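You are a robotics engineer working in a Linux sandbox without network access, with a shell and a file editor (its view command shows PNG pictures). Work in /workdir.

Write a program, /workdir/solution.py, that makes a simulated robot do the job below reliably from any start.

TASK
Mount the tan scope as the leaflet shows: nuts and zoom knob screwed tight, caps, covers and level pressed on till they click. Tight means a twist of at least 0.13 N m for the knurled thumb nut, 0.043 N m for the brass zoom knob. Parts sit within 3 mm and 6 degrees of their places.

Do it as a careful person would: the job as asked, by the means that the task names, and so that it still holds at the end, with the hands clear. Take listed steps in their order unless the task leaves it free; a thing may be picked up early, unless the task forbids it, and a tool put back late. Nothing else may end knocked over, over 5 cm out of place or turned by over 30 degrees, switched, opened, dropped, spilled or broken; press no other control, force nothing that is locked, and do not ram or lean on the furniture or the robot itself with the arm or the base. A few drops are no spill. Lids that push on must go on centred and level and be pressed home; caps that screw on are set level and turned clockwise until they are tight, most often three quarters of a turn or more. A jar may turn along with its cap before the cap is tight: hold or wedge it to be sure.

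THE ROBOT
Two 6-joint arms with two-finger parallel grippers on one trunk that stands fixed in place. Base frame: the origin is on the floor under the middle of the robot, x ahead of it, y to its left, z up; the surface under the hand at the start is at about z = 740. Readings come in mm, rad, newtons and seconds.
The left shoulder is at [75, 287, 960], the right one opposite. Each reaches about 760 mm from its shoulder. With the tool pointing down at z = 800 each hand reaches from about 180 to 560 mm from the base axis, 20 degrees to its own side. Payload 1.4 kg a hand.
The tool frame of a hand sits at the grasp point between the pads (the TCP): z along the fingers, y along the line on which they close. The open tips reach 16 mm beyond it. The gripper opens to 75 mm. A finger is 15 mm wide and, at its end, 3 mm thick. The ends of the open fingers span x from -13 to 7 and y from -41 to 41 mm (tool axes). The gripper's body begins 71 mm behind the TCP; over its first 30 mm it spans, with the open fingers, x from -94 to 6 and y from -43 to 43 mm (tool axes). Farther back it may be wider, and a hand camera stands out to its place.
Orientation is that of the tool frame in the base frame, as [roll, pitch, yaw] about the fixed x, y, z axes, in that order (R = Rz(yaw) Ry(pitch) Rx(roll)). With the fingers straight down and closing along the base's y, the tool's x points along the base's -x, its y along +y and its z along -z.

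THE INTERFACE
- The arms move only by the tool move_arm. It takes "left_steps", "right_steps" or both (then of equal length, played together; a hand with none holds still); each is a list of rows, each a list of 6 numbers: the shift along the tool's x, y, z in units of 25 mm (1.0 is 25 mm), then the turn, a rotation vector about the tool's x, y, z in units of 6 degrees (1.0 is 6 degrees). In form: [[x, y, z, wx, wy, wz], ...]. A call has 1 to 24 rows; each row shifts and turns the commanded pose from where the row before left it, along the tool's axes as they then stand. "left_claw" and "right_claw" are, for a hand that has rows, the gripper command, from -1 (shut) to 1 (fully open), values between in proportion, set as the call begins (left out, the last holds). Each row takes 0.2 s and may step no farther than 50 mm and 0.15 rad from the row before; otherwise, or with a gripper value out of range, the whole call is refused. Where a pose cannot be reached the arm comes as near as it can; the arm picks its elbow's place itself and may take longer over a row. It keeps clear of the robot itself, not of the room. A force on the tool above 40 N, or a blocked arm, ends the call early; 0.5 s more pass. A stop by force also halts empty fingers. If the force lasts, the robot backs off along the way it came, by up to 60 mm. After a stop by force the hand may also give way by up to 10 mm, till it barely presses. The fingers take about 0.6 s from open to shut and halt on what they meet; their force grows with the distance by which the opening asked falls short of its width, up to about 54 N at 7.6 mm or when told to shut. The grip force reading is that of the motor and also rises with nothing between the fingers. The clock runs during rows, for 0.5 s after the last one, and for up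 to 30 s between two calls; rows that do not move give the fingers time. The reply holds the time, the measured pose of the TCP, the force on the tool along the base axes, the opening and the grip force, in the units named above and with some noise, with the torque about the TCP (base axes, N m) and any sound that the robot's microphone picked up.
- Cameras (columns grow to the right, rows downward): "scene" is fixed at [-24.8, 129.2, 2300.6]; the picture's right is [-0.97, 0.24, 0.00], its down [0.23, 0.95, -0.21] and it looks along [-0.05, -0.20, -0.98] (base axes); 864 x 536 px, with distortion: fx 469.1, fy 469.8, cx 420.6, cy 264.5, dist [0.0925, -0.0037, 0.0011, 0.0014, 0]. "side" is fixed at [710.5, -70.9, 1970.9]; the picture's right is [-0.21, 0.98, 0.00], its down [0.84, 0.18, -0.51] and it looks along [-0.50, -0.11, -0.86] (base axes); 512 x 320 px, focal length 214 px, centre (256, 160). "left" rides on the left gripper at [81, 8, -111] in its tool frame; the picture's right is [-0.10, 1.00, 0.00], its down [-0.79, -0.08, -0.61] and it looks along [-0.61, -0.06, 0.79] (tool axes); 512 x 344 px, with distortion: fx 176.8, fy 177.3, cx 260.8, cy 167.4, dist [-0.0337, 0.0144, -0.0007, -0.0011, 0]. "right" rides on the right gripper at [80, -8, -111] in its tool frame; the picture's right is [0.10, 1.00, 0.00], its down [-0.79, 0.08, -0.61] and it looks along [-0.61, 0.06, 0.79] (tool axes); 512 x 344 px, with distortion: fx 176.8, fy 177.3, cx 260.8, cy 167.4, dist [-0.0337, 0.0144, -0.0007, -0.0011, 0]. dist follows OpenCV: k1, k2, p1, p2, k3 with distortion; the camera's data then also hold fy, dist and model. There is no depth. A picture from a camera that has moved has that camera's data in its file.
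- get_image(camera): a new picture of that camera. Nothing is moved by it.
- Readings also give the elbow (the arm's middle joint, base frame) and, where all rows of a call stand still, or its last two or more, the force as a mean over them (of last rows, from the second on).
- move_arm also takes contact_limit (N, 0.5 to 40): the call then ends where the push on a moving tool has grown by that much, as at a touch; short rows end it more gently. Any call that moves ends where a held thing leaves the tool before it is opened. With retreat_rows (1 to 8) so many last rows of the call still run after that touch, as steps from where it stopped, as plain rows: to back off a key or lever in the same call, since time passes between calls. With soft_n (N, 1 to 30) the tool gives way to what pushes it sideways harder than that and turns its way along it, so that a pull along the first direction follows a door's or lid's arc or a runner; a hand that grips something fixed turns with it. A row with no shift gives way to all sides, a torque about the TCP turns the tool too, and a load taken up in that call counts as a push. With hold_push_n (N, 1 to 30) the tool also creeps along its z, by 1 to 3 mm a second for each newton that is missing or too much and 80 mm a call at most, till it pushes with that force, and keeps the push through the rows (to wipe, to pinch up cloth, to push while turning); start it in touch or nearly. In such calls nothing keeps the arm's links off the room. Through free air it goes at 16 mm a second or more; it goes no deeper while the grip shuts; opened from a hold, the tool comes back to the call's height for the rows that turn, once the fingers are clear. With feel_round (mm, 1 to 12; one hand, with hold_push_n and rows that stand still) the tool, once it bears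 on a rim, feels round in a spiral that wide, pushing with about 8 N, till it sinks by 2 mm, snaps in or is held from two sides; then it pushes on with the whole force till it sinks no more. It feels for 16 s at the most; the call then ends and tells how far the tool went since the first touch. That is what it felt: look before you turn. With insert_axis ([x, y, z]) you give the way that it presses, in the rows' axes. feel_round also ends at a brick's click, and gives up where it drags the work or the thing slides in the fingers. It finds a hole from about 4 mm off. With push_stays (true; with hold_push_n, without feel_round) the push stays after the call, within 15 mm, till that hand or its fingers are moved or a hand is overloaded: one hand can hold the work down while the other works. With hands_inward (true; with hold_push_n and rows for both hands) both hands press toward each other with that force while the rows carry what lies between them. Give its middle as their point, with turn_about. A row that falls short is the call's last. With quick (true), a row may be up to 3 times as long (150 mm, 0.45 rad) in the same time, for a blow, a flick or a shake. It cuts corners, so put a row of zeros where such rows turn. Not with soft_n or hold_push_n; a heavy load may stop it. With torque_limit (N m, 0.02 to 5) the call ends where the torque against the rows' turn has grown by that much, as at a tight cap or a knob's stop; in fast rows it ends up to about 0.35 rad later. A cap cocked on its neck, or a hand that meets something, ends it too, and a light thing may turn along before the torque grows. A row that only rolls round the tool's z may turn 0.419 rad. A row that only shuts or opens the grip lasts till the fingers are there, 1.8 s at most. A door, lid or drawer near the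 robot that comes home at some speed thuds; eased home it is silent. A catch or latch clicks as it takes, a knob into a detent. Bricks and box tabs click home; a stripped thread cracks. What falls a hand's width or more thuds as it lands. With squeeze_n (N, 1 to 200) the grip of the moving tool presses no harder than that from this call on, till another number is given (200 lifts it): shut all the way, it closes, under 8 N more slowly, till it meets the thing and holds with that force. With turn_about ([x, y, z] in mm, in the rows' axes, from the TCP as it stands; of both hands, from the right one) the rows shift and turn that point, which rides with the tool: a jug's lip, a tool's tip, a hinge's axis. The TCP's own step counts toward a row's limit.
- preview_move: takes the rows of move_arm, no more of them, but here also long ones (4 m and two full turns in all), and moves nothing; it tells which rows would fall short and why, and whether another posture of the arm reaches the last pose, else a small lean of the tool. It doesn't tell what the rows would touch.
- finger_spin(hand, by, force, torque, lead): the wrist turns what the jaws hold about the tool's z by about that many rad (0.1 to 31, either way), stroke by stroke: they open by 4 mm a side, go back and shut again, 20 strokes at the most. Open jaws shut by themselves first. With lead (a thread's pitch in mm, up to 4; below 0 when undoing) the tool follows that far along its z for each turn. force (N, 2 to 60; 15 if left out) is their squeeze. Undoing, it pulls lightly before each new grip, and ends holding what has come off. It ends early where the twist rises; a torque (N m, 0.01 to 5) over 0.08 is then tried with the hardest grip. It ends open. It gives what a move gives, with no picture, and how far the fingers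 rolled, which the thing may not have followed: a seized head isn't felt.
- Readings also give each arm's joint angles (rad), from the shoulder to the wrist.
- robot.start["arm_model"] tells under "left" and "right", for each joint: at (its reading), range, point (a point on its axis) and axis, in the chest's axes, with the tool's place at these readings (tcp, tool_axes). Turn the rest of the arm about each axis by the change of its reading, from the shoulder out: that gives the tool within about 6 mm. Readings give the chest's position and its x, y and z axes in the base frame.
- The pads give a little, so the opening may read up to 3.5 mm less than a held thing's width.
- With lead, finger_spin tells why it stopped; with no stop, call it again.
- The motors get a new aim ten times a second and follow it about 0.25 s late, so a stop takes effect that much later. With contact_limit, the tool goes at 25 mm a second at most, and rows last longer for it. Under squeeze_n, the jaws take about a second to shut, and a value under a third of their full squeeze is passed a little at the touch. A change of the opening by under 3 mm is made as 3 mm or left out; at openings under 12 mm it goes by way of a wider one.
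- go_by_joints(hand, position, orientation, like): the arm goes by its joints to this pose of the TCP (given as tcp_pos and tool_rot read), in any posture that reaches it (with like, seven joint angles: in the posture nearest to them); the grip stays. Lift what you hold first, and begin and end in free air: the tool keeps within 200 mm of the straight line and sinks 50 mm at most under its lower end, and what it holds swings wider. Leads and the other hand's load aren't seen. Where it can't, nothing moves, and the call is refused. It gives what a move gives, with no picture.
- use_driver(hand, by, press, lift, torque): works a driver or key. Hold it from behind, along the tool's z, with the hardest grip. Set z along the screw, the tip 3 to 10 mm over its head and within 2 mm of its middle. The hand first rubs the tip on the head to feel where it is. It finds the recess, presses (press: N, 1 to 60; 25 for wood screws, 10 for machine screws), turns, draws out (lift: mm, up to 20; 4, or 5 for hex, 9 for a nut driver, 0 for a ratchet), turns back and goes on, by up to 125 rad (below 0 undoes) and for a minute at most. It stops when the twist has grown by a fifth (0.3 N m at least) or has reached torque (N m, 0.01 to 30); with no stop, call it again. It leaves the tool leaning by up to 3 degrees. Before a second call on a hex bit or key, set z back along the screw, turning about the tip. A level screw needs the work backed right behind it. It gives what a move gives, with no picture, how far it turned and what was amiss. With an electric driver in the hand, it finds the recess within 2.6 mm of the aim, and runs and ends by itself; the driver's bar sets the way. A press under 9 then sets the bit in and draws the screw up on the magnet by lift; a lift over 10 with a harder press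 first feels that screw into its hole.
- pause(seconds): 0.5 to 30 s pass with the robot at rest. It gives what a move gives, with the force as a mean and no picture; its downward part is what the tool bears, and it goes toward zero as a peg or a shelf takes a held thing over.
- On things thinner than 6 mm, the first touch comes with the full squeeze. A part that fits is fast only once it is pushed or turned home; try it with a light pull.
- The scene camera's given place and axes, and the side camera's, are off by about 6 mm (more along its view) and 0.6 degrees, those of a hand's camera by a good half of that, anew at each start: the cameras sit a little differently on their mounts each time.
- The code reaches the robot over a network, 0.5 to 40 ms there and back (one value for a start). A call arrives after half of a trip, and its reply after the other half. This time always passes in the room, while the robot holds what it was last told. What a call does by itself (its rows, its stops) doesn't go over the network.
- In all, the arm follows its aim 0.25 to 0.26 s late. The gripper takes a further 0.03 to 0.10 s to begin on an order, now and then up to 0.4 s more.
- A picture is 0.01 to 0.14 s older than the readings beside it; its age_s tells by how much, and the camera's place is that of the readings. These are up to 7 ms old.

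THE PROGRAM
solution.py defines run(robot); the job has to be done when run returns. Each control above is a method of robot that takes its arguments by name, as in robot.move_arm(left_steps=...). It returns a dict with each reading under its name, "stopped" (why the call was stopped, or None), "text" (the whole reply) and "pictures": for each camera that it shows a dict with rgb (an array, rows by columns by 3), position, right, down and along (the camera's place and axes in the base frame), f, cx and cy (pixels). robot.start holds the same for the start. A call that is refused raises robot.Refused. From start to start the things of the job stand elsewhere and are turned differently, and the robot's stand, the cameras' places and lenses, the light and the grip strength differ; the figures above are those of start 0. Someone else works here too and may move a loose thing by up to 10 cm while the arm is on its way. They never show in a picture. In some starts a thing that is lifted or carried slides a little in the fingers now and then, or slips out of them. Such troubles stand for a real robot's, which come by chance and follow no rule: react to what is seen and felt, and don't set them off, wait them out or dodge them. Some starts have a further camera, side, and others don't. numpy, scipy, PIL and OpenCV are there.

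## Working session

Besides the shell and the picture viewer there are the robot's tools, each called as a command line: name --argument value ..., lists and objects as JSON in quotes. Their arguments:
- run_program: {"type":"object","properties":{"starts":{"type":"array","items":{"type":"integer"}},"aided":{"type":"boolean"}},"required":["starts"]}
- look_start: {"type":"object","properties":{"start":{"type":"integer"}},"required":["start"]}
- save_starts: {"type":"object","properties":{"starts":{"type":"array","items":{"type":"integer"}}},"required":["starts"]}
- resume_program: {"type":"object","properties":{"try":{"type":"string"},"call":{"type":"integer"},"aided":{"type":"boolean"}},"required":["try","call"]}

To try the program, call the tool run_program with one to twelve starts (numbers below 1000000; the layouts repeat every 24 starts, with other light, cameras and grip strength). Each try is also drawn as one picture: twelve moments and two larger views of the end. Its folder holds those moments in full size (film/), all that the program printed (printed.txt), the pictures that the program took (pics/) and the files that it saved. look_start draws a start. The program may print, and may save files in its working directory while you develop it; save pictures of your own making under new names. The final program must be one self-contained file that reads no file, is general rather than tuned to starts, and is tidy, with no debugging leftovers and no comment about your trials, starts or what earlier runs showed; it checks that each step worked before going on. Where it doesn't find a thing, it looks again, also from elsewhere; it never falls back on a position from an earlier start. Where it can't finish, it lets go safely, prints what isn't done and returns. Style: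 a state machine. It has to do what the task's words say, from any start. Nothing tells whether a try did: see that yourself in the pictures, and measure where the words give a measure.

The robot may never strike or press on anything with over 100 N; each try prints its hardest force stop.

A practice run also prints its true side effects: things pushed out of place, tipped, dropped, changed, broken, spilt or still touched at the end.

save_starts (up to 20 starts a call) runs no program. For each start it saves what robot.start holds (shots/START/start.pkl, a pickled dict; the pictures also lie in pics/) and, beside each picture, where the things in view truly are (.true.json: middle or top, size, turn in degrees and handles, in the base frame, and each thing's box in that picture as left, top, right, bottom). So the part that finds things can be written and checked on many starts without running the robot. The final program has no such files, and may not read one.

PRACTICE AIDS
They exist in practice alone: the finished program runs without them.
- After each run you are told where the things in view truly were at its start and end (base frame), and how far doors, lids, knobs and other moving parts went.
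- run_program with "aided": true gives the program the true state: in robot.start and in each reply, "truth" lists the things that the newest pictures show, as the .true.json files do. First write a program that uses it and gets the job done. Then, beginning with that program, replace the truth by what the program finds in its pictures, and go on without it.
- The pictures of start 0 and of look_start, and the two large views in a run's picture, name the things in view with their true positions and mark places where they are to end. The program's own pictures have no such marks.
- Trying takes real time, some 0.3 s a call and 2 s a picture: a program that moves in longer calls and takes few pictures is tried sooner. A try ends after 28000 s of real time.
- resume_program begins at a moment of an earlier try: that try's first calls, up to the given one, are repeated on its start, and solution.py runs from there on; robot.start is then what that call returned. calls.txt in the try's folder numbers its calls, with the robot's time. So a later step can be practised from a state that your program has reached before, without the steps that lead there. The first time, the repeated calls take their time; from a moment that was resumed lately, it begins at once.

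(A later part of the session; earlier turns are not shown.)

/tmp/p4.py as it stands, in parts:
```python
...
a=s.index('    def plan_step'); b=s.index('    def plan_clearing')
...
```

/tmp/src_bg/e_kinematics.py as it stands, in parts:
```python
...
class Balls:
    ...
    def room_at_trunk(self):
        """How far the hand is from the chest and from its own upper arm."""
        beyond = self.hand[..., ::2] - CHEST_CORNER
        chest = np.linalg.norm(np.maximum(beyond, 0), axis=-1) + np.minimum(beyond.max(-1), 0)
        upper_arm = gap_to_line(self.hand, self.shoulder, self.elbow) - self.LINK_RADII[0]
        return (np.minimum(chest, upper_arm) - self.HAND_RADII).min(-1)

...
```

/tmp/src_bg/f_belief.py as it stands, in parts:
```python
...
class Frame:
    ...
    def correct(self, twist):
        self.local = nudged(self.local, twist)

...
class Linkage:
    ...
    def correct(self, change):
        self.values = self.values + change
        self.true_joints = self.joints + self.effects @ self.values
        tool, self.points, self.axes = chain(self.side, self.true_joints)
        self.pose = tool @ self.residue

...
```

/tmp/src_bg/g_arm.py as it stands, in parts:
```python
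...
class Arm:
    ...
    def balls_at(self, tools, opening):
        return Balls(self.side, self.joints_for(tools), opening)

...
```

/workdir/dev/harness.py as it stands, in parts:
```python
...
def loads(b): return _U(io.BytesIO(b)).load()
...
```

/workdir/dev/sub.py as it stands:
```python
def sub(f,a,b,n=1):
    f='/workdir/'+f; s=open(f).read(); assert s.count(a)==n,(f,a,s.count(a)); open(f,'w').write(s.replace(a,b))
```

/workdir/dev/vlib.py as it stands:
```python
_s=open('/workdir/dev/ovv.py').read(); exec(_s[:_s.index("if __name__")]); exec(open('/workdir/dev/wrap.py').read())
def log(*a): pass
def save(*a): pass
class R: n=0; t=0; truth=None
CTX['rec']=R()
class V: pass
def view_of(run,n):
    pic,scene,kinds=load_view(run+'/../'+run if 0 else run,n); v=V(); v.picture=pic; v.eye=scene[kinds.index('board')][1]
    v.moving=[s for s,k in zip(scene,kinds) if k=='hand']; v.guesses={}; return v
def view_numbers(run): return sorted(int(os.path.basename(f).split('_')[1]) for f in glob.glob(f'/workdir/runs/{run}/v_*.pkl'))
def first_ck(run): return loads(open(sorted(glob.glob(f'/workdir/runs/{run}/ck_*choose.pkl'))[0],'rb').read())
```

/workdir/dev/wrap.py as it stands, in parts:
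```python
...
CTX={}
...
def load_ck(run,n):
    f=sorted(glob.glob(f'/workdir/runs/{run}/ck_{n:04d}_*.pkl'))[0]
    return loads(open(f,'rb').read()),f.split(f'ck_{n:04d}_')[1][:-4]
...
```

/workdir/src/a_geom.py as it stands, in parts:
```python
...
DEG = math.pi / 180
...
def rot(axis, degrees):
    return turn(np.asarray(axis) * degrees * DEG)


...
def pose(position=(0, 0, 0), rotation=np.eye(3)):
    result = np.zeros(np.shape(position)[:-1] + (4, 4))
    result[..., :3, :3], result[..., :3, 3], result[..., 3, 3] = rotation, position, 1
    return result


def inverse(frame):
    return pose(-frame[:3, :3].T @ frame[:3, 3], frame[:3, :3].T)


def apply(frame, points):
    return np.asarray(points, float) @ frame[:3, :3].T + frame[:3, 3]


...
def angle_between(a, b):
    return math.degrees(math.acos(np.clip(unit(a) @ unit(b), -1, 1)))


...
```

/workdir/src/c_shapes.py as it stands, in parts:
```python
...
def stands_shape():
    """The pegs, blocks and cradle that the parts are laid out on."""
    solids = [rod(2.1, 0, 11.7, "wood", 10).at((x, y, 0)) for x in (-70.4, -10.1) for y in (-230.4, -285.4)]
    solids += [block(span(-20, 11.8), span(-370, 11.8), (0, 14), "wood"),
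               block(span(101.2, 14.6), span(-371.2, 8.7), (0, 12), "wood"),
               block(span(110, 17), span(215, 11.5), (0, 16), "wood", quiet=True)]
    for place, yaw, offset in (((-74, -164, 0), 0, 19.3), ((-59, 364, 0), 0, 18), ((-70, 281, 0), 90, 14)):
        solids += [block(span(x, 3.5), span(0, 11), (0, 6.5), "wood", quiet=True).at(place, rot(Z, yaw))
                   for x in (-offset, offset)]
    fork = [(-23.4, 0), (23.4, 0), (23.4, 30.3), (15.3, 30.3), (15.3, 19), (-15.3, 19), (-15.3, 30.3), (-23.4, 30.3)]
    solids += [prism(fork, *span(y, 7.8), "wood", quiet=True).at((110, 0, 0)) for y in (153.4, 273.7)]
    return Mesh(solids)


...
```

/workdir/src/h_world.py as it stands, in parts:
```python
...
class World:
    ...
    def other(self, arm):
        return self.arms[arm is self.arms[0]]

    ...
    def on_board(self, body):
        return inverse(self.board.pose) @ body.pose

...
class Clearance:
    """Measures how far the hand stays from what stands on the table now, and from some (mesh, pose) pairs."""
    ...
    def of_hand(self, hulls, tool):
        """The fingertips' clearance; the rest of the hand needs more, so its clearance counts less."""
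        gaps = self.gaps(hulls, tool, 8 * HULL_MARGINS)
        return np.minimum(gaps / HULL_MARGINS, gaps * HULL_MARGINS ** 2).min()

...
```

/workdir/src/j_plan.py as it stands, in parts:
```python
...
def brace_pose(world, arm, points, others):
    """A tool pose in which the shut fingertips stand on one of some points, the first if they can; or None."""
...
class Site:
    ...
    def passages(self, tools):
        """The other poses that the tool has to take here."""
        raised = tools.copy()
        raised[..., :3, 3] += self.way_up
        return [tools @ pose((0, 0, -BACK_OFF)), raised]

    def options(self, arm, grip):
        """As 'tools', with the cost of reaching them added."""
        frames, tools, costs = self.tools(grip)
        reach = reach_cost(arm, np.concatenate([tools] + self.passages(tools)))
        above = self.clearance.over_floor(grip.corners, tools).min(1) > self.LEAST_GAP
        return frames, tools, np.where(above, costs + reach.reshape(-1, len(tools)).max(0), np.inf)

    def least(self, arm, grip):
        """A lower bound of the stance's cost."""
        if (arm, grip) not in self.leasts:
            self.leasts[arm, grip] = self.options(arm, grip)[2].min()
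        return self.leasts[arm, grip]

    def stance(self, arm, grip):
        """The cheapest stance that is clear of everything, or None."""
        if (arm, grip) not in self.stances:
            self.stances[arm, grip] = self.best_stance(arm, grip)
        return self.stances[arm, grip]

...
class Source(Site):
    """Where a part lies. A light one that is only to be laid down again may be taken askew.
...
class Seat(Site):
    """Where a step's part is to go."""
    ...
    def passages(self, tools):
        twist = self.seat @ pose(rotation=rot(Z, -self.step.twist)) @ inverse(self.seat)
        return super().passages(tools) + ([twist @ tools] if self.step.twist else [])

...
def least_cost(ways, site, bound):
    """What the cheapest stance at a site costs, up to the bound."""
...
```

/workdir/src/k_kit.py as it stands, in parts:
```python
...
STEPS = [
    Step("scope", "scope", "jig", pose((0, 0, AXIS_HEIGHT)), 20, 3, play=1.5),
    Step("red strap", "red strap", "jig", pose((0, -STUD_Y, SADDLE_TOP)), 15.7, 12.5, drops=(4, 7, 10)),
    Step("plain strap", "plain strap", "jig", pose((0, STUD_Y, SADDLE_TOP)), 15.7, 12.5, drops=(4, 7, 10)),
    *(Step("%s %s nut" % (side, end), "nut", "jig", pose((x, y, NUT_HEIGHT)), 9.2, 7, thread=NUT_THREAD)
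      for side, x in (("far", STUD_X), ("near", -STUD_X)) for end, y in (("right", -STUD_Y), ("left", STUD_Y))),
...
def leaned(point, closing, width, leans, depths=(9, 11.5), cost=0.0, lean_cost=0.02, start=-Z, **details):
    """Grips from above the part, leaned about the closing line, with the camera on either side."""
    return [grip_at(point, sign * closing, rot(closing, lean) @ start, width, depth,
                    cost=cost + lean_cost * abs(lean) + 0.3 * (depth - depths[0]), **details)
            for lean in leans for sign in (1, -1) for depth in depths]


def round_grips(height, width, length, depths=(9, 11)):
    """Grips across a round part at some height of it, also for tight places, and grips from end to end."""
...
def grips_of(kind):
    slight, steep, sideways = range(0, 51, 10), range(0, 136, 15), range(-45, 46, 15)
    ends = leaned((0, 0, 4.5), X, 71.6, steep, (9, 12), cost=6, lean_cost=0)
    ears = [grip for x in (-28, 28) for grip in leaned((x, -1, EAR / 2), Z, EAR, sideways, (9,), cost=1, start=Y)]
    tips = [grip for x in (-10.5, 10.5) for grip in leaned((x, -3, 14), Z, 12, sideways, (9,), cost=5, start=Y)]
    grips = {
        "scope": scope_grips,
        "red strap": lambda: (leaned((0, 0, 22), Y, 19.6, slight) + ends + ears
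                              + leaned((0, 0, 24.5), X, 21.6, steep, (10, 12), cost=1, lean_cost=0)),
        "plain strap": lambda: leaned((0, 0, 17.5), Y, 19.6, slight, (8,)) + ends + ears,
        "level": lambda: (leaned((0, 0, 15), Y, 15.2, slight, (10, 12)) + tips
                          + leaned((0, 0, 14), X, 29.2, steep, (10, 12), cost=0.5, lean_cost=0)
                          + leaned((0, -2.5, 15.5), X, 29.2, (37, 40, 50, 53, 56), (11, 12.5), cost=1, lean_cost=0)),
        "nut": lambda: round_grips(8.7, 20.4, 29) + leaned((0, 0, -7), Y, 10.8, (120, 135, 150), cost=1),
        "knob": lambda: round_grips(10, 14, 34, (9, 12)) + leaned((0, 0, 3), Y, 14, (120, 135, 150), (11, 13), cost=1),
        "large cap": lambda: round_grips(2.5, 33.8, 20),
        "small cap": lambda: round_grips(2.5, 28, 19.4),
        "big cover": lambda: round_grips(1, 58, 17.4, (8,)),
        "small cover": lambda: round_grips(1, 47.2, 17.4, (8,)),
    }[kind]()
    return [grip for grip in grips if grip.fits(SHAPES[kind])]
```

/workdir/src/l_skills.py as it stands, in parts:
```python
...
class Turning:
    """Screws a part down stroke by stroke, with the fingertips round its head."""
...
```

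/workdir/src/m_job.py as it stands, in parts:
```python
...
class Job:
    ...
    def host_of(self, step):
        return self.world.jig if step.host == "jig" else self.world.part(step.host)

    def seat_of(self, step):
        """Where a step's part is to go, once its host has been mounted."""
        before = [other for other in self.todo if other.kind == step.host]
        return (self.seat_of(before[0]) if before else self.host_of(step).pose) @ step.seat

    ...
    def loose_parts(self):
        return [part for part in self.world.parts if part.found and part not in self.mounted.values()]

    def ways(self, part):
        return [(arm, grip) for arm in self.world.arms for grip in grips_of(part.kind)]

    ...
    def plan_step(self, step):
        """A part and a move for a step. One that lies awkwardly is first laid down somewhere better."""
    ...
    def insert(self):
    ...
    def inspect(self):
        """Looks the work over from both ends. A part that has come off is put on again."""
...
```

```bash
cd /workdir; n=$(grep -n -m1 "STATE choose small cap" runs/029_start9/log.txt | cut -d: -f1); sed -n "$((n-8)),$((n+75))p" runs/029_start9/log.txt | grep -E "STATE|TROUBLE|plan|confirm|discover|vantage|fingers|route" | cut -c1-190 | head -48; ls runs/029_start9 | grep ck_ | tail -32 | tr '\n' ' '
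```

```text
STATE release large cap call 912 t 1324 cpu 120
   fingers 913 46.8 -> 46.8 0.0
STATE choose small cap call 915 t 1326 cpu 121
TROUBLE choose no way to take the small cap to its place
STATE recover small cap call 915 t 1326 cpu 122
   fingers 916 58.8 -> 58.8 0.0
STATE search small cap call 918 t 1330 cpu 122
   vantage ('left', array([350., 236., 866.]), array([-0.17,  0.  , -0.98])) 0.1s
   vantage ('left', array([309., 304., 853.]), array([ 0.13, -0.65, -0.75])) 0.1s
  discover 2 True [] 0.3s | ['bel [-70.9 281.6  14. ] true [-70 281  14] y-89 t90']
STATE choose small cap call 922 t 1336 cpu 123
TROUBLE choose no way to take the small cap to its place
STATE recover small cap call 922 t 1336 cpu 124
   fingers 923 75.0 -> 74.8 0.1
STATE search small cap call 925 t 1340 cpu 124
   vantage ('left', array([350., 236., 866.]), array([-0.17,  0.  , -0.98])) 0.0s
   vantage ('left', array([279., 225., 862.]), array([ 0.48,  0.13, -0.87])) 0.0s
  discover 2 True [] 0.3s | ['bel [-70.5 282.1  14. ] true [-70 281  14] y-89 t90']
STATE choose small cap call 929 t 1346 cpu 126
TROUBLE choose no way to take the small cap to its place
STATE recover small cap call 929 t 1346 cpu 127
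   fingers 930 75.0 -> 74.8 0.0
STATE search small cap call 932 t 1350 cpu 127
   vantage ('left', array([350., 236., 866.]), array([-0.17,  0.  , -0.98])) 0.0s
   vantage ('left', array([375., 325., 841.]), array([ 0.32, -0.56, -0.77])) 0.0s
   vantage ('left', array([316., 184., 914.]), array([ 0.,  0., -1.])) 0.0s
   vantage ('left', array([469., 179., 908.]), array([ 0.17,  0.  , -0.98])) 0.0s
   vantage ('right', array([ 329., -259.,  913.]), array([-0.17,  0.  , -0.98])) 0.0s
   vantage ('right', array([ 482., -264.,  913.]), array([ 0.,  0., -1.])) 0.0s
  discover 6 True [] 1.0s | ['bel [-71.  281.9  14. ] true [-70 281  14] y-89 t90']
STATE choose small cap call 945 t 1370 cpu 130
TROUBLE choose no way to take the small cap to its place
STATE recover small cap call 945 t 1370 cpu 131
   fingers 946 75.0 -> 74.8 0.1
STATE search small cap call 948 t 1374 cpu 131
   vantage ('left', array([350., 236., 866.]), array([-0.17,  0.  , -0.98])) 0.1s
   vantage ('left', array([375., 325., 841.]), array([ 0.32, -0.56, -0.77])) 0.0s
   vantage ('left', array([343., 185., 911.]), array([-0.17,  0.  , -0.98])) 0.0s
   vantage ('left', array([469., 179., 908.]), array([ 0.17,  0.  , -0.98])) 0.0s
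   vantage ('right', array([ 329., -259.,  913.]), array([-0.17,  0.  , -0.98])) 0.0s
   vantage ('right', array([ 477., -271.,  912.]), array([ 0.,  0., -1.])) 0.0s
  discover 6 True [] 0.8s | ['bel [-70.9 281.9  14.1] true [-70 281  14] y-89 t90']
STATE choose small cap call 962 t 1398 cpu 134
TROUBLE choose no way to take the small cap to its place
STATE recover small cap call 962 t 1398 cpu 135
   fingers 963 75.0 -> 74.8 0.1
STATE search small cap call 965 t 1402 cpu 135
   vantage ('left', array([350., 236., 866.]), array([-0.17,  0.  , -0.98])) 0.0s
ck_0896_assist.pkl ck_0896_insert.pkl ck_0915_choose.pkl ck_0915_recover.pkl ck_0918_search.pkl ck_0922_choose.pkl ck_0922_recover.pkl ck_0925_search.pkl ck_0929_choose.pkl ck_0929_recover.pkl ck_0932_search.pkl ck_0945_choose.pkl ck_0945_recover.pkl ck_0948_search.pkl ck_0962_choose.pkl ck_0962_recover.pkl ck_0965_search.pkl ck_0979_choose.pkl ck_0979_recover.pkl ck_0982_search.pkl ck_0996_choose.pkl ck_0996_recover.pkl ck_0999_search.pkl ck_1013_choose.pkl ck_1013_recover.pkl ck_1016_search.pkl ck_1030_choose.pkl ck_1030_recover.pkl ck_1033_search.pkl ck_1047_choose.pkl ck_1047_recover.pkl ck_1050_choose.pkl 
```

```bash
cd /workdir; sed -n '1,146p' src/j_plan.py
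```

```text
# ---------------------------------------------------------------------------
# Planning: routes through free air, and grips that suit both ends of a move
# ---------------------------------------------------------------------------

BACK_OFF = 30.0
# The hand camera's line of sight to what the fingers hold.
SIGHT = Hull(np.vstack([box_corners(span(x, 3), span(0, 5), span(z, 3)) for x, z in ((80, -111), (12, -8))]))


def joint_path(corners):
    """A finely sampled path along joint-space corners, with the corners rounded."""
    path = [corners[0]]
    for start, end in zip(corners, corners[1:]):
        count = math.ceil(np.abs(end - start) @ (500, 450, 350, 250, 150, 100) / 25)
        path += [start + (end - start) * k / count for k in range(1, count + 1)]
    path = np.array(path)
    for _ in range(3):
        path[1:-1] = (path[:-2] + 2 * path[1:-1] + path[2:]) / 4
    return path


def route(world, arm, goal, opening):
    """The lowest joint path to a tool pose that keeps the hand and its load clear."""
    openings = sorted((round(opening), round(arm.hand.opening)))
    hulls = list(hand_hulls(*openings))
    if arm.held:
        hulls.append(Hull(apply(arm.held.local, arm.held.mesh.vertices)))
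    corners = np.vstack([hull.corners for hull in hulls])
    clearance, other = Clearance(world, [arm.held]), world.other(arm)
    beside = other.balls_at(other.tool, other.hand.opening)
    ends = [(arm.links.joints, arm.tool), (arm.joints_for(goal), goal)]

    def rise(joints, tool, height, way):
        lift = height - apply(clearance.to_board @ tool, corners)[:, 2].min()
        lifts = np.linspace(0, max(lift, 0), math.ceil(max(lift, 0) / 20) + 1)[1:]
        tools = [shifted(tool, Z * step + way * min(step / 60, 1)) for step in lifts]
        return [joints] + [np.clip(arm.joints_for(above), LOWEST + 0.04, HIGHEST - 0.04) for above in tools]

    def lack(path):
        """By how much a path comes too close to the things, the trunk or the other arm."""
        tools = arm.tool_at(path)
        balls = Balls(arm.side, path, openings[1])
        rooms = np.array([[clearance.of(hulls, tool) for tool in tools], balls.room_at_trunk(), balls.room_beside(beside)])
        needs = np.array([[22], [12 + 2 * arm.shyness(goal)], [50]])
        for end in (0, -1):
            needs = np.minimum(needs, rooms[:, [end]] - 3 + 0.1 * np.linalg.norm(tools[:, :3, 3] - tools[end, :3, 3], axis=1))
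        return ((needs - rooms) * [[1], [0.7], [0.2]]).max()

    options = []
    for way, height in itertools.product((0 * X, 50 * X, 80 * arm.sign * Y), (-50, 60, 100, 130, 160, 200, 250)):
        path = joint_path(rise(*ends[0], height, way) + rise(*ends[1], height, way)[::-1])
        options.append((lack(path), path))
        if options[-1][0] <= 0:
            break
    worst, path = min(options, key=lambda option: round(option[0]))
    if worst > 6:
        raise Trouble("no free way for the %s hand" % arm.side)
    return path


def reach_cost(arm, tools):
    """Grows towards the joints' limits; infinite out of reach and on the other arm's side."""
    room = room_in_joints(arm.joints_for(tools))
    wrists = tools[:, :3, 3] - tools[:, :3, :3] @ WRIST_TO_TCP
    own_side = np.minimum(tools[:, 1, 3] * arm.sign, wrists[:, 1] * arm.sign) > -230
    return np.where((room > 0.03) & own_side, 0.12 / np.maximum(room, 0.03), np.inf)


def crowding(arm, tools, opening, others=()):
    """A cost for coming near the trunk, or near the other arm in any of some postures."""
    balls = arm.balls_at(tools, opening)
    room = balls.room_at_trunk()
    costs = np.where(room > 8, np.maximum(25 - room, 0) / 8, np.inf) + arm.shyness(tools)
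    if others:
        room = np.min([balls.room_beside(other) for other in others], 0)
        costs = costs + np.where(room > 10, np.maximum(55 - room, 0) / 10, np.inf)
    return costs


def cheapest(clearance, tools, costs, free):
    """The index of the cheapest tool pose that passes a test and stays over the board, or None."""
    for index in np.argsort(costs)[:300]:
        if costs[index] < 20 and free(tools[index]) and clearance.overhang(tools[index]) < 40:
            return index
    return None


VIEW_ANGLES = np.mgrid[-90:91:15, -20:61:10, -30:31:30].reshape(3, -1).T
VIEW_AXES = np.array([hand_axes(*angles) for angles in VIEW_ANGLES])


def vantage(world, arms, points, distance, without=(), across=None, others=(), besides=()):
    """An arm and a tool pose from which its camera sees some points, past the fingers and past the
    things: from above, or else across a line of sight. Gives None where there is no such pose."""
    bodies = [body for body in world.bodies() if body not in without and body not in [arm.hand for arm in arms]]
    clearance, target, options = Clearance(world, besides=besides), points.mean(0), []
    for arm in arms:
        tools, costs = [], []
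        for aside, farther in itertools.product((0, -25, 25), (1, 1.3)):
            ray = rot(Y, -17) @ rot(X, aside) @ Z
            sights = VIEW_AXES @ ray
            tools.append(pose(target - VIEW_AXES @ (arm.mount[:3, 3] + distance * farther * ray), VIEW_AXES))
            slant = np.arccos(-sights[:, 2]) / DEG
            costs.append(np.abs(VIEW_ANGLES) @ (1 / 60, 0, 1 / 60) + abs(aside) / 25 + 5 * (farther - 1)
                         + (np.abs(slant - 10) / 15 if across is None else slant / 40 + 5 * (sights @ across) ** 2))
        tools = np.concatenate(tools)
        costs = np.concatenate(costs) + reach_cost(arm, tools) - arm.sign * target[1] / 200
        tools, costs = tools[costs < 12], costs[costs < 12]
        if len(tools):
            costs += 4 * crowding(arm, tools, WIDEST, others)
            if others:
                costs += crowding(arm, tools + pose((0, 50 * arm.sign, 70)) - pose(), WIDEST, others)
            for point in points:
                rays = (tools @ arm.mount)[:, :3, 3] - point
                depths = cast([(body.mesh, shifted(body.pose, -point)) for body in bodies], flatten(rays))[0]
                costs += 8 * (depths < rays[:, 2]) / len(points)
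            index = cheapest(clearance, tools, costs, lambda tool: clearance.of(hand_hulls(0, WIDEST), tool) > 24)
            options += [] if index is None else [(costs[index], arm, tools[index])]
    return min(options, key=lambda option: option[0])[1:] if options else None


def marks_of(mesh, frame):
    """A few points spread over a shape."""
    return apply(frame, mesh.cloud[np.linspace(0, len(mesh.cloud) - 1, 8).astype(int)])


BRACE_AXES = np.array([hand_axes(*angles) for angles in np.mgrid[-120:121:20, -45:46:15, -45:46:15].reshape(3, -1).T])


def brace_pose(world, arm, points, others):
    """A tool pose in which the shut fingertips stand on one of some points, the first if they can; or None."""
    tips = box_corners(FINGER[-1][1:3], (-FINGER[-1][4], FINGER[-1][4]), FINGER[-1][:1])
    reach = BRACE_AXES @ tips.mean(0)
    reach[:, 2] = (BRACE_AXES @ tips.T)[:, 2].min(1)
    tools = np.concatenate([pose(point - reach, BRACE_AXES) for point in points])
    above = tools + pose(BACK_OFF * Z) - pose()
    levers = np.linalg.norm((tools[:, :3, :3] @ (WRIST_TO_TCP + tips.mean(0)))[:, :2], axis=1)
    costs = np.maximum(reach_cost(arm, tools), reach_cost(arm, above)) + levers / 50
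    costs[len(BRACE_AXES):] += 1
    tools, above, costs = (value[costs < 15] for value in (tools, above, costs))
    costs += np.maximum(crowding(arm, tools, 0, others), crowding(arm, above, 0, others))
    clearance = Clearance(world)
    index = cheapest(clearance, tools, costs, lambda tool: clearance.of_hand(hand_hulls(0, 0), shifted(tool, 6 * Z)) > 3)
    return None if index is None else tools[index]
```

```bash
cd /workdir; export OMP_NUM_THREADS=1; cat > dev/t36.py <<'EOF'
# t36.py RUN N : costs of take / seat stances for the current step
exec(open('/workdir/dev/vlib.py').read())
j,_=load_ck(sys.argv[1],int(sys.argv[2])); CTX['job']=j; w=j.world; step=j.todo[0]
part=next(p for p in j.loose_parts() if p.kind==step.kind); C=Clearance(w,[part])
seat=Seat(C,step,j.seat_of(step)); src=Source(C,part,askew=True)
print('jig',w.jig.pose[:3,3],'part',w.on_board(part)[:3,3])
for name,site in(('seat',seat),('take',src)):
    out=[]
    for arm,g in j.ways(part):
        s=site.stance(arm,g)
        if s: out.append((s.cost+g.cost,'%s w%.0f op%.0f lean%.0f d%.0f c%.1f+%.1f'%(arm.side[0],g.width,g.opening,angle_between(g.local[:3,2],-Z),(inverse(g.local)[:3,:3]@g.point+inverse(g.local)[:3,3])[2],g.cost,s.cost)))
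    print(name,len(out),[o[1] for o in sorted(out)[:8]])
t=time.process_time(); p=j.plan_step(step); print(p and (p[1].cost,type(p[1].site).__name__),time.process_time()-t)
EOF
python3 dev/t36.py 029_start9 915; sed -i 's/span(0, 11), (0, 6.5), "wood"/span(0, 11), (0, 5), "wood"/' src/c_shapes.py; python3 dev/t36.py 029_start9 915; sed -n '/^class Source/,/^def steady_rests/p;/^def cheapest_chain/,$p' src/j_plan.py
```

```text
jig [378.04 -39.83 747.77] part [-71.12 282.15  14.32]
seat 0 []
take 24 ['l w28 op41 lean90 d11 c0.6+1.5', 'l w19 op32 lean90 d9 c2.0+0.2', 'l w19 op32 lean90 d9 c2.0+0.2', 'l w28 op41 lean100 d11 c0.6+1.9', 'l w19 op32 lean90 d12 c2.8+0.2', 'l w19 op32 lean90 d12 c2.8+0.2', 'l w28 op41 lean110 d11 c0.6+3.2', 'l w28 op41 lean120 d11 c0.6+3.5']
None 1.1426404289999998
jig [378.04 -39.83 747.77] part [-71.12 282.15  14.32]
seat 0 []
take 24 ['l w28 op41 lean90 d11 c0.6+0.7', 'l w28 op41 lean100 d11 c0.6+1.0', 'l w28 op41 lean90 d9 c0.0+1.9', 'l w28 op41 lean110 d11 c0.6+1.5', 'l w19 op32 lean90 d9 c2.0+0.2', 'l w19 op32 lean90 d9 c2.0+0.2', 'l w28 op41 lean80 d11 c0.6+1.8', 'l w28 op41 lean120 d11 c0.6+1.9']
None 1.130318617
class Source(Site):
    """Where a part lies. A light one that is only to be laid down again may be taken askew.
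    As a last resort the fingertips may brush what is beside it."""

    LEAST_GAP = -2.5

    def __init__(self, clearance, part, askew=False):
        super().__init__(clearance, part.pose @ part.mesh.spins)
        light = not part.mesh.round and part.kind != "scope"
        self.slants = [0, 7, -7, 14, -14, 21, -21, 28, -28] if askew and light else [0]

    def tools(self, grip):
        frames, tools, costs = super().tools(grip)
        if len(self.slants) == 1:
            return frames, tools, costs
        slanted = []
        for slant, (frame, tool) in itertools.product(self.slants, zip(frames, tools)):
            point = apply(frame, grip.point)
            slanted.append(pose(point, rot(unit(np.cross(tool[:3, 1], Z)), slant)) @ pose(-point) @ tool)
        count = len(self.slants)
        return (np.tile(frames, (count, 1, 1)), np.array(slanted),
                np.tile(costs, count) + np.repeat(np.abs(self.slants) / 6, len(frames)))


class Seat(Site):
    """Where a step's part is to go."""

    def __init__(self, clearance, step, seat):
        super().__init__(clearance, seat @ SHAPES[step.kind].spins, (step.entry + 15) * seat[:3, 2])
        self.step, self.seat = step, seat

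    def tools(self, grip):
        drops = np.repeat(self.step.drops, len(self.frames))
        frames = np.tile(self.frames, (len(self.step.drops), 1, 1))
        frames[:, :3, 3] += np.outer(drops, self.seat[:3, 2])
        lever = math.hypot(*grip.local[:2, 2]) if self.step.snaps else 0
        return frames, frames @ grip.local, (drops - drops[0]) / 5 + lever

    def passages(self, tools):
        twist = self.seat @ pose(rotation=rot(Z, -self.step.twist)) @ inverse(self.seat)
        return super().passages(tools) + ([twist @ tools] if self.step.twist else [])

    def drop_of(self, stance):
        return apply(inverse(self.seat), stance.frame[:3, 3])[2]


def steady_rests(part):
def cheapest_chain(costs, stages):
    """Costs are per site and way. Gives the least sum over one site of each stage, where each move
    keeps to one way, and the (site, way) entries that make it up."""
    totals, trail = np.zeros(1), []
    for here, there in zip(stages, stages[1:]):
        leaving = totals[:, None] + costs[here]
        arriving = leaving.min(0) + costs[there]
        totals = arriving.min(1)
        trail.append((here, there, leaving.argmin(0), arriving.argmin(1)))
    index, entries = 0, []
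    for here, there, origins, choices in trail[::-1]:
        way = choices[index]
        entries = [(here[origins[way]], way), (there[index], way)] + entries
        index = origins[way]
    return totals[0], entries


def plan_moves(ways, start, end, bound, stops=(), layings=0):
    """The first move of the cheapest way to the end, at the cost of all its moves, or None. The part is laid down
    at so many of the stops. Costs begin as lower bounds and are worked out only along the way that looks best."""
    sites = [start, end, *stops]
    stages = [[0]] + [np.arange(2, len(sites))] * layings + [[1]]
    shares = np.array([grip.cost / 2 for _, grip in ways])
    costs = shares + np.array([[site.least(*way) if site in (start, end) else 0 for way in ways] for site in sites])
    guessed, known = set(), set()
    while len(known) < 4000 and all(map(len, stages)):
        total, entries = cheapest_chain(costs, stages)
        vague = [entry for entry in entries if entry not in known]
        if total + 3 * layings >= bound:
            break
        if not vague:
            return Move(*ways[entries[0][1]], start, sites[entries[1][0]], total + 3 * layings)
        site, way = min(vague)
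        if site > 1 and way not in guessed:
            guessed.add(way)
            costs[2:, way] += [stop.least(*ways[way]) + 0.3 for stop in stops]
        else:
            known.add((site, way))
            stance = sites[site].stance(*ways[way])
            costs[site, way] = shares[way] + stance.cost if stance else math.inf
    return None


def least_cost(ways, site, bound):
    """What the cheapest stance at a site costs, up to the bound."""
    for arm, grip in sorted(ways, key=lambda way: way[1].cost + site.least(*way)):
        if grip.cost + site.least(arm, grip) < bound and site.stance(arm, grip):
            bound = min(bound, grip.cost + site.stance(arm, grip).cost)
    return bound
```

```bash
cd /workdir; export OMP_NUM_THREADS=1; sed -i 's/span(0, 11), (0, 5), "wood"/span(0, 11), (0, 6.5), "wood"/' src/c_shapes.py; cat > dev/t37.py <<'EOF'
# t37.py RUN N : why seat stances fail
exec(open('/workdir/dev/vlib.py').read())
j,_=load_ck(sys.argv[1],int(sys.argv[2])); CTX['job']=j; w=j.world; step=j.todo[0]
part=next(p for p in j.loose_parts() if p.kind==step.kind); C=Clearance(w,[part])
seat=Seat(C,step,j.seat_of(step)); out=[]
print('offsets',[(a.links.values[:6]/DEG).round(1) for a in w.arms],'board',w.board.pose[:3,3])
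for arm,g in j.ways(part):
    fr,tools,costs=seat.options(arm,g)
    for i in np.flatnonzero(costs<20):
        poses=[tools[i]]+seat.passages(tools[i]); gap=min(C.of_hand(g.hulls,t) for t in poses)
        room=arm.balls_at(np.array(poses),g.opening).room_at_trunk()
        out.append((min(gap*8,room.min()),'%s w%.0f op%.0f lean%.0f reach%.1f gap%.1f trunk%s z%s x%s'%(arm.side[0],g.width,g.opening,angle_between(g.local[:3,2],-Z),costs[i],gap,room.round(),tools[i][:3,2].round(1),tools[i][:3,0].round(1))))
print(len(out))
for o in sorted(out)[::-1][:10]: print(o[1])
EOF
python3 dev/t37.py 029_start9 915; sed -n '/^class Balls/,$p' src/e_kinematics.py; grep -h "plan small cap.*Seat" runs/02[6789]_start*/log.txt | awk '{print $0}' | sed -E 's/.*\] (left|right) Seat cost [0-9.]+ \([0-9.]+ [0-9.]+ ([0-9.]+)\).*leave (\[[^]]*\]).*/\1 \2 \3/' | sort -k2 -n | tail -8
```

```text
offsets [array([-2. ,  0.5, -0.6, -2.1,  1.6,  1.3]), array([-1.4,  0.5, -0.3,  1.4, -1.1,  0.3])] board [381.36 -39.39 746.87]
679
l w28 op41 lean60 reach1.2 gap2.1 trunk[28. 31.  4.] z[ 0.5  0.1 -0.9] x[-0.9  0.1 -0.5]
l w28 op34 lean60 reach1.2 gap2.1 trunk[28. 31.  4.] z[ 0.5  0.1 -0.9] x[-0.9  0.1 -0.5]
l w28 op41 lean60 reach1.2 gap1.3 trunk[28. 30.  4.] z[ 0.5  0.1 -0.9] x[-0.9  0.1 -0.5]
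l w28 op41 lean60 reach1.1 gap3.2 trunk[27. 30.  4.] z[ 0.5 -0.  -0.9] x[-0.9  0.  -0.5]
l w28 op34 lean60 reach1.1 gap3.2 trunk[27. 30.  4.] z[ 0.5 -0.  -0.9] x[-0.9  0.  -0.5]
l w28 op41 lean60 reach1.1 gap2.1 trunk[28. 30.  3.] z[ 0.5 -0.  -0.9] x[-0.9  0.  -0.5]
l w28 op41 lean60 reach1.1 gap0.2 trunk[26. 28.  1.] z[ 0.5 -0.2 -0.9] x[-0.9 -0.1 -0.5]
l w28 op34 lean60 reach1.1 gap1.5 trunk[26. 28.  1.] z[ 0.5 -0.2 -0.9] x[-0.9 -0.1 -0.5]
r w28 op41 lean70 reach1.2 gap-0.2 trunk[42. 55. 22.] z[ 0.3 -0.  -0.9] x[-0.9  0.  -0.3]
l w28 op41 lean70 reach1.3 gap-0.2 trunk[53. 64. 32.] z[ 0.3 -0.  -0.9] x[-0.9  0.  -0.3]
class Balls:
    """An arm as a cluster of balls, at one set of joint angles or a stack of them."""

    HAND_RADII, LINK_RADII = np.array([18, 18, 52, 52, 42, 28]), np.array([54, 54, 54, 50, 45, 45, 45])

    def __init__(self, side, joints, opening):
        tool, points, _ = chain(side, joints)
        hand = np.array([(-15, opening / 2, -10, 1), (-15, -opening / 2, -10, 1), (-44, 14, -92, 1), (-44, -14, -92, 1),
                         (-44, 0, -166, 1), (72, 0, -132, 1)])
        self.hand = hand @ tool[..., :3, :].swapaxes(-1, -2)
        self.shoulder, self.elbow, knuckle = (points[..., k:k + 1, :] for k in (1, 2, 3))
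        self.links = np.concatenate([self.shoulder + (self.elbow - self.shoulder) * k / 4 for k in (1, 2, 3, 4)]
                                    + [self.elbow + (knuckle - self.elbow) * k / 3 for k in (1, 2, 3)], -2)

    def room_at_trunk(self):
        """How far the hand is from the chest and from its own upper arm."""
        beyond = self.hand[..., ::2] - CHEST_CORNER
        chest = np.linalg.norm(np.maximum(beyond, 0), axis=-1) + np.minimum(beyond.max(-1), 0)
        upper_arm = gap_to_line(self.hand, self.shoulder, self.elbow) - self.LINK_RADII[0]
        return (np.minimum(chest, upper_arm) - self.HAND_RADII).min(-1)

    def room_beside(self, other):
        mine, theirs = (np.concatenate([balls.hand, balls.links], -2) for balls in (self, other))
        radii = np.r_[self.HAND_RADII, self.LINK_RADII]
        return (np.linalg.norm(mine[..., None, :] - theirs, axis=-1) - radii[:, None] - radii).min((-1, -2))


def gravity_torques(tool, points, axes, load):
    """N m on each joint from the links' weight and a load (kg) at the fingers."""
    masses = [(1, 1.47, points[1:3].mean(0)), (2, 0.98, points[2:4].mean(0)), (3, 0.87, points[4]),
              (5, 0.7, apply(tool, (-41, 0, -91))), (5, load, tool[:3, 3])]
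    torques = np.zeros(6)
    for last, mass, centre in masses:
        moments = (np.cross(centre - points, -Z) * axes).sum(1)
        torques[:last + 1] += 9.81e-3 * mass * moments[:last + 1]
    return torques


left 3.1 [ 0.5  -0.01 -0.87]
right 3.1 [ 0.5   0.01 -0.87]
left 3.2 [ 0.5  -0.02 -0.87]
left 3.6 [ 0.34  0.   -0.94]
left 4.4 [ 0.34  0.02 -0.94]
left 4.6 [ 0.34  0.01 -0.94]
left 4.7 [ 0.48  0.31 -0.82]
right 5.7 [ 0.5  -0.3  -0.82]
```

```bash
cd /workdir; export OMP_NUM_THREADS=1; python3 - <<'EOF'
import sys; sys.path.insert(0,'/workdir/dev')
from sub import sub
sub('src/k_kit.py','''        "small cap": lambda: round_grips(2.5, 28, 19.4),''','''        "small cap": lambda: (round_grips(2.5, 28, 19.4)
                              + leaned((0, 0, 5.5), Y, 28, range(60, 91, 5), (9, 11), cost=1, lean_cost=0)),''')
sub('src/j_plan.py','''    """Where a step's part is to go."""
''','''    """Where a step's part is to go."""

    LEAST_GAP = -1.0
''')
EOF
python3 dev/t36.py 029_start9 915 | cut -c1-250; cat > dev/t38.py <<'EOF'
# t38.py seed count: cheapest seat stance of each step for extreme jig places and joint offsets
exec(open('/workdir/dev/vlib.py').read())
f=sorted(glob.glob('/workdir/runs/028_start20/ck_*inspect.pkl'))[0]; j=loads(open(f,'rb').read()); CTX['job']=j; w=j.world
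rng=np.random.default_rng(int(sys.argv[1])); M=dict(j.mounted); j.todo=[]
print(' '*22,[s.name[:9] for s in STEPS])
for k in range(int(sys.argv[2])):
    x,y=[(380,-130),(380,-30),(380,70),(430,-130),(430,70),(380,-80)][k%6]
    d=rng.normal(size=3)*(7,12,6); w.board.local=pose(np.array([x,y,752])+d,rot(Z,rng.normal()*1.5))
    for a in w.arms: a.links.values[:6]=rng.normal(size=6)*1.8*DEG; a.links.correct(0.0); a.mishaps.clear()
    row=[]
    for i,step in enumerate(STEPS):
        C=Clearance(w,[M[s] for s in STEPS[i:]]); seat=Seat(C,step,j.seat_of(step)); ways=j.ways(M[step])
        c=least_cost(ways,seat,40); t='%4.1f'%c
        for s in STEPS[i+1:]: M[s].found=False
        if step.thread:
            try: T=Turning(w,M[step],j.host_of(step),step); t+='/%d'%(T.first-T.last)
            except Trouble: t+='/NO'
        if step.braces and c<40:
            arm,g=min((way for way in ways if way[1].cost+seat.least(*way)<c+.01 and seat.stance(*way)),key=lambda way:way[1].cost+seat.stance(*way).cost)
            home=seat.stance(arm,g).tool; others=[arm.balls_at(tool,g.opening) for tool in [home]+seat.passages(home)]
            t+=arm.side[0]+('b' if brace_pose(w,w.other(arm),apply(w.jig.pose,step.braces),others) is not None else '-NOBRACE')
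        for s in STEPS: M[s].found=True
        row.append(t)
    print((x,y),d.round(),' '.join(row),flush=True)
EOF
(timeout 500 python3 dev/t38.py 1 12 > /tmp/s1.txt 2>&1 &); timeout 500 python3 dev/t38.py 2 12 2>&1 | cut -c1-170; sleep 10; tail -n +2 /tmp/s1.txt | cut -c1-170
```

```text
jig [378.04 -39.83 747.77] part [-71.12 282.15  14.32]
seat 17 ['l w28 op41 lean65 d11 c1.6+4.6', 'l w28 op41 lean65 d9 c1.0+5.4', 'l w28 op41 lean65 d11 c1.6+6.1', 'l w28 op41 lean70 d11 c1.6+6.4', 'r w28 op41 lean70 d11 c1.6+7.0', 'l w28 op41 lean70 d9 c1.0+7.9', 'r w28 op41 lean70 d9 c1.0+8.6', 'l w28
take 30 ['l w28 op41 lean90 d11 c0.6+1.5', 'l w19 op32 lean90 d9 c2.0+0.2', 'l w19 op32 lean90 d9 c2.0+0.2', 'l w28 op41 lean100 d11 c0.6+1.9', 'l w19 op32 lean90 d12 c2.8+0.2', 'l w19 op32 lean90 d12 c2.8+0.2', 'l w28 op41 lean90 d11 c1.6+1.5', 'l w
(np.float64(12.697565294600992), 'Site') 1.3036304330000001
                       ['scope', 'red strap', 'plain str', 'far right', 'far left ', 'near righ', 'near left', 'zoom knob', 'large cap', 'small cap', 'big cover', 'small 
(380, -130) [ 1. -6. -2.]  0.3  0.8  2.4  0.2/200  0.2/200  0.2/200  0.2/200  0.2/200  0.5  6.2lb  2.6rb  3.0lb  1.7
(380, -30) [ 4. -7.  1.]  0.4  0.9  2.6  0.2/200  0.2/200  0.2/200  0.2/200  0.2/200  0.6  6.1lb  2.6rb  3.0lb  1.8
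(380, 70) [8. 9. 1.]  0.3  1.0  2.4  0.2/200  0.2/200  0.2/200  0.2/200  0.2/200  0.5  5.9lb  2.3rb  3.3lb  1.9
(430, -130) [-13.  14.   6.]  0.3  0.9  2.6  0.2/200  0.2/200  0.2/200  0.2/200  0.2/200  0.6  2.7rb  2.6rb  3.0lb  1.8
(430, 70) [  5. -13.  -9.]  0.5  1.5  2.6  0.2/80  0.2/200  0.2/200  0.2/200  0.2/200  0.7  1.2lb  2.3rb  3.3lb  3.8
(380, -80) [-2. -8.  5.]  0.3  0.9  2.5  0.2/200  0.2/200  0.2/200  0.2/200  0.2/200  0.5  4.3lb  2.6rb  3.0lb  1.7
(380, -130) [-3. -8. -4.]  0.3  0.9  2.4  0.2/200  0.2/200  0.2/200  0.2/200  0.2/200  0.5  4.9lb  2.6rb  3.0lb  1.7
(380, -30) [  2. -24.   5.]  0.4  0.9  2.7  0.2/200  0.2/200  0.2/200  0.2/200  0.2/200  0.6  3.3lb  2.6rb  3.0lb  1.8
(380, 70) [-9. -7. -1.]  0.3  1.1  2.4  0.2/200  0.2/200  0.3/200  0.2/200  0.2/200  0.5  7.8rb  2.3rb  3.3lb  1.9
(430, -130) [-11.   8.  -5.]  0.3  0.9  2.6  0.2/200  0.2/200  0.2/200  0.2/200  0.2/200  0.6  1.8rb  2.6rb  3.0lb  1.8
(430, 70) [-10. -10.  -1.]  0.4  1.4  2.5  0.2/80  0.2/200  0.2/200  0.2/200  0.2/200  0.6  2.9lb  2.3rb  3.3lb  2.7
(380, -80) [-14.   1.  -8.]  0.3  0.9  2.5  0.2/200  0.2/200  0.2/200  0.2/200  0.2/200  0.5  9.4rb  2.6rb  3.0lb  1.7
(380, -130) [ 2. 10.  2.]  0.3  0.9  2.4  0.2/200  0.2/200  0.2/200  0.2/200  0.2/200  0.5  6.1rb  2.6rb  3.0lb  1.7
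(380, -30) [ 0. -4. -5.]  0.4  0.9  2.6  0.2/200  0.2/200  0.2/200  0.2/200  0.2/200  0.6  4.3lb  2.6rb  3.0lb  1.8
(380, 70) [-3. 25.  4.]  0.3  1.0  2.4  0.2/200  0.2/200  0.2/200  0.2/200  0.2/200  0.5  8.5rb  2.3rb  3.3lb  1.9
(430, -130) [ 4. 11.  2.]  0.4  1.0  2.7  0.2/200  0.2/200  0.2/200  0.2/200  0.2/200  0.6  1.6rb  2.6rb  3.0lb  1.8
(430, 70) [ 1. -6.  1.]  0.5  1.5  2.5  0.2/80  0.2/200  0.2/200  0.2/200  0.2/200  0.6  1.2lb  2.4rb  3.3lb  3.8
(380, -80) [  5.   2. -10.]  0.3  0.9  2.5  0.2/200  0.2/200  0.2/200  0.2/200  0.2/200  0.5  5.8rb  2.6rb  3.0lb  1.7
(380, -130) [-1.  0. -9.]  0.3  0.9  2.4  0.2/200  0.2/200  0.2/200  0.2/200  0.2/200  0.5  4.0lb  2.6rb  3.0lb  1.7
(380, -30) [-1. 10.  0.]  0.4  1.0  2.5  0.2/200  0.2/200  0.2/200  0.2/200  0.2/200  0.6  4.1rb  2.5rb  3.1lb  1.8
(380, 70) [-6. -6. -2.]  0.3  1.0  2.4  0.2/200  0.2/200  0.2/200  0.2/200  0.2/200  0.5  8.3lb  2.3rb  3.3lb  1.9
(430, -130) [ 4. -5. -1.]  0.3  0.9  2.6  0.2/200  0.2/200  0.2/200  0.2/200  0.2/200  0.6  1.8lb  2.6rb  3.0lb  1.8
(430, 70) [ 6. -3. -4.]  0.5  1.5  2.6  0.2/80  0.2/200  0.2/200  0.2/200  0.2/200  0.7  1.2lb  2.4rb  3.3lb  3.8
(380, -80) [ -4. -14.   4.]  0.3  0.9  2.5  0.2/200  0.2/200  0.2/200  0.2/200  0.2/200  0.5  4.7lb  2.6rb  3.1lb  1.7
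```

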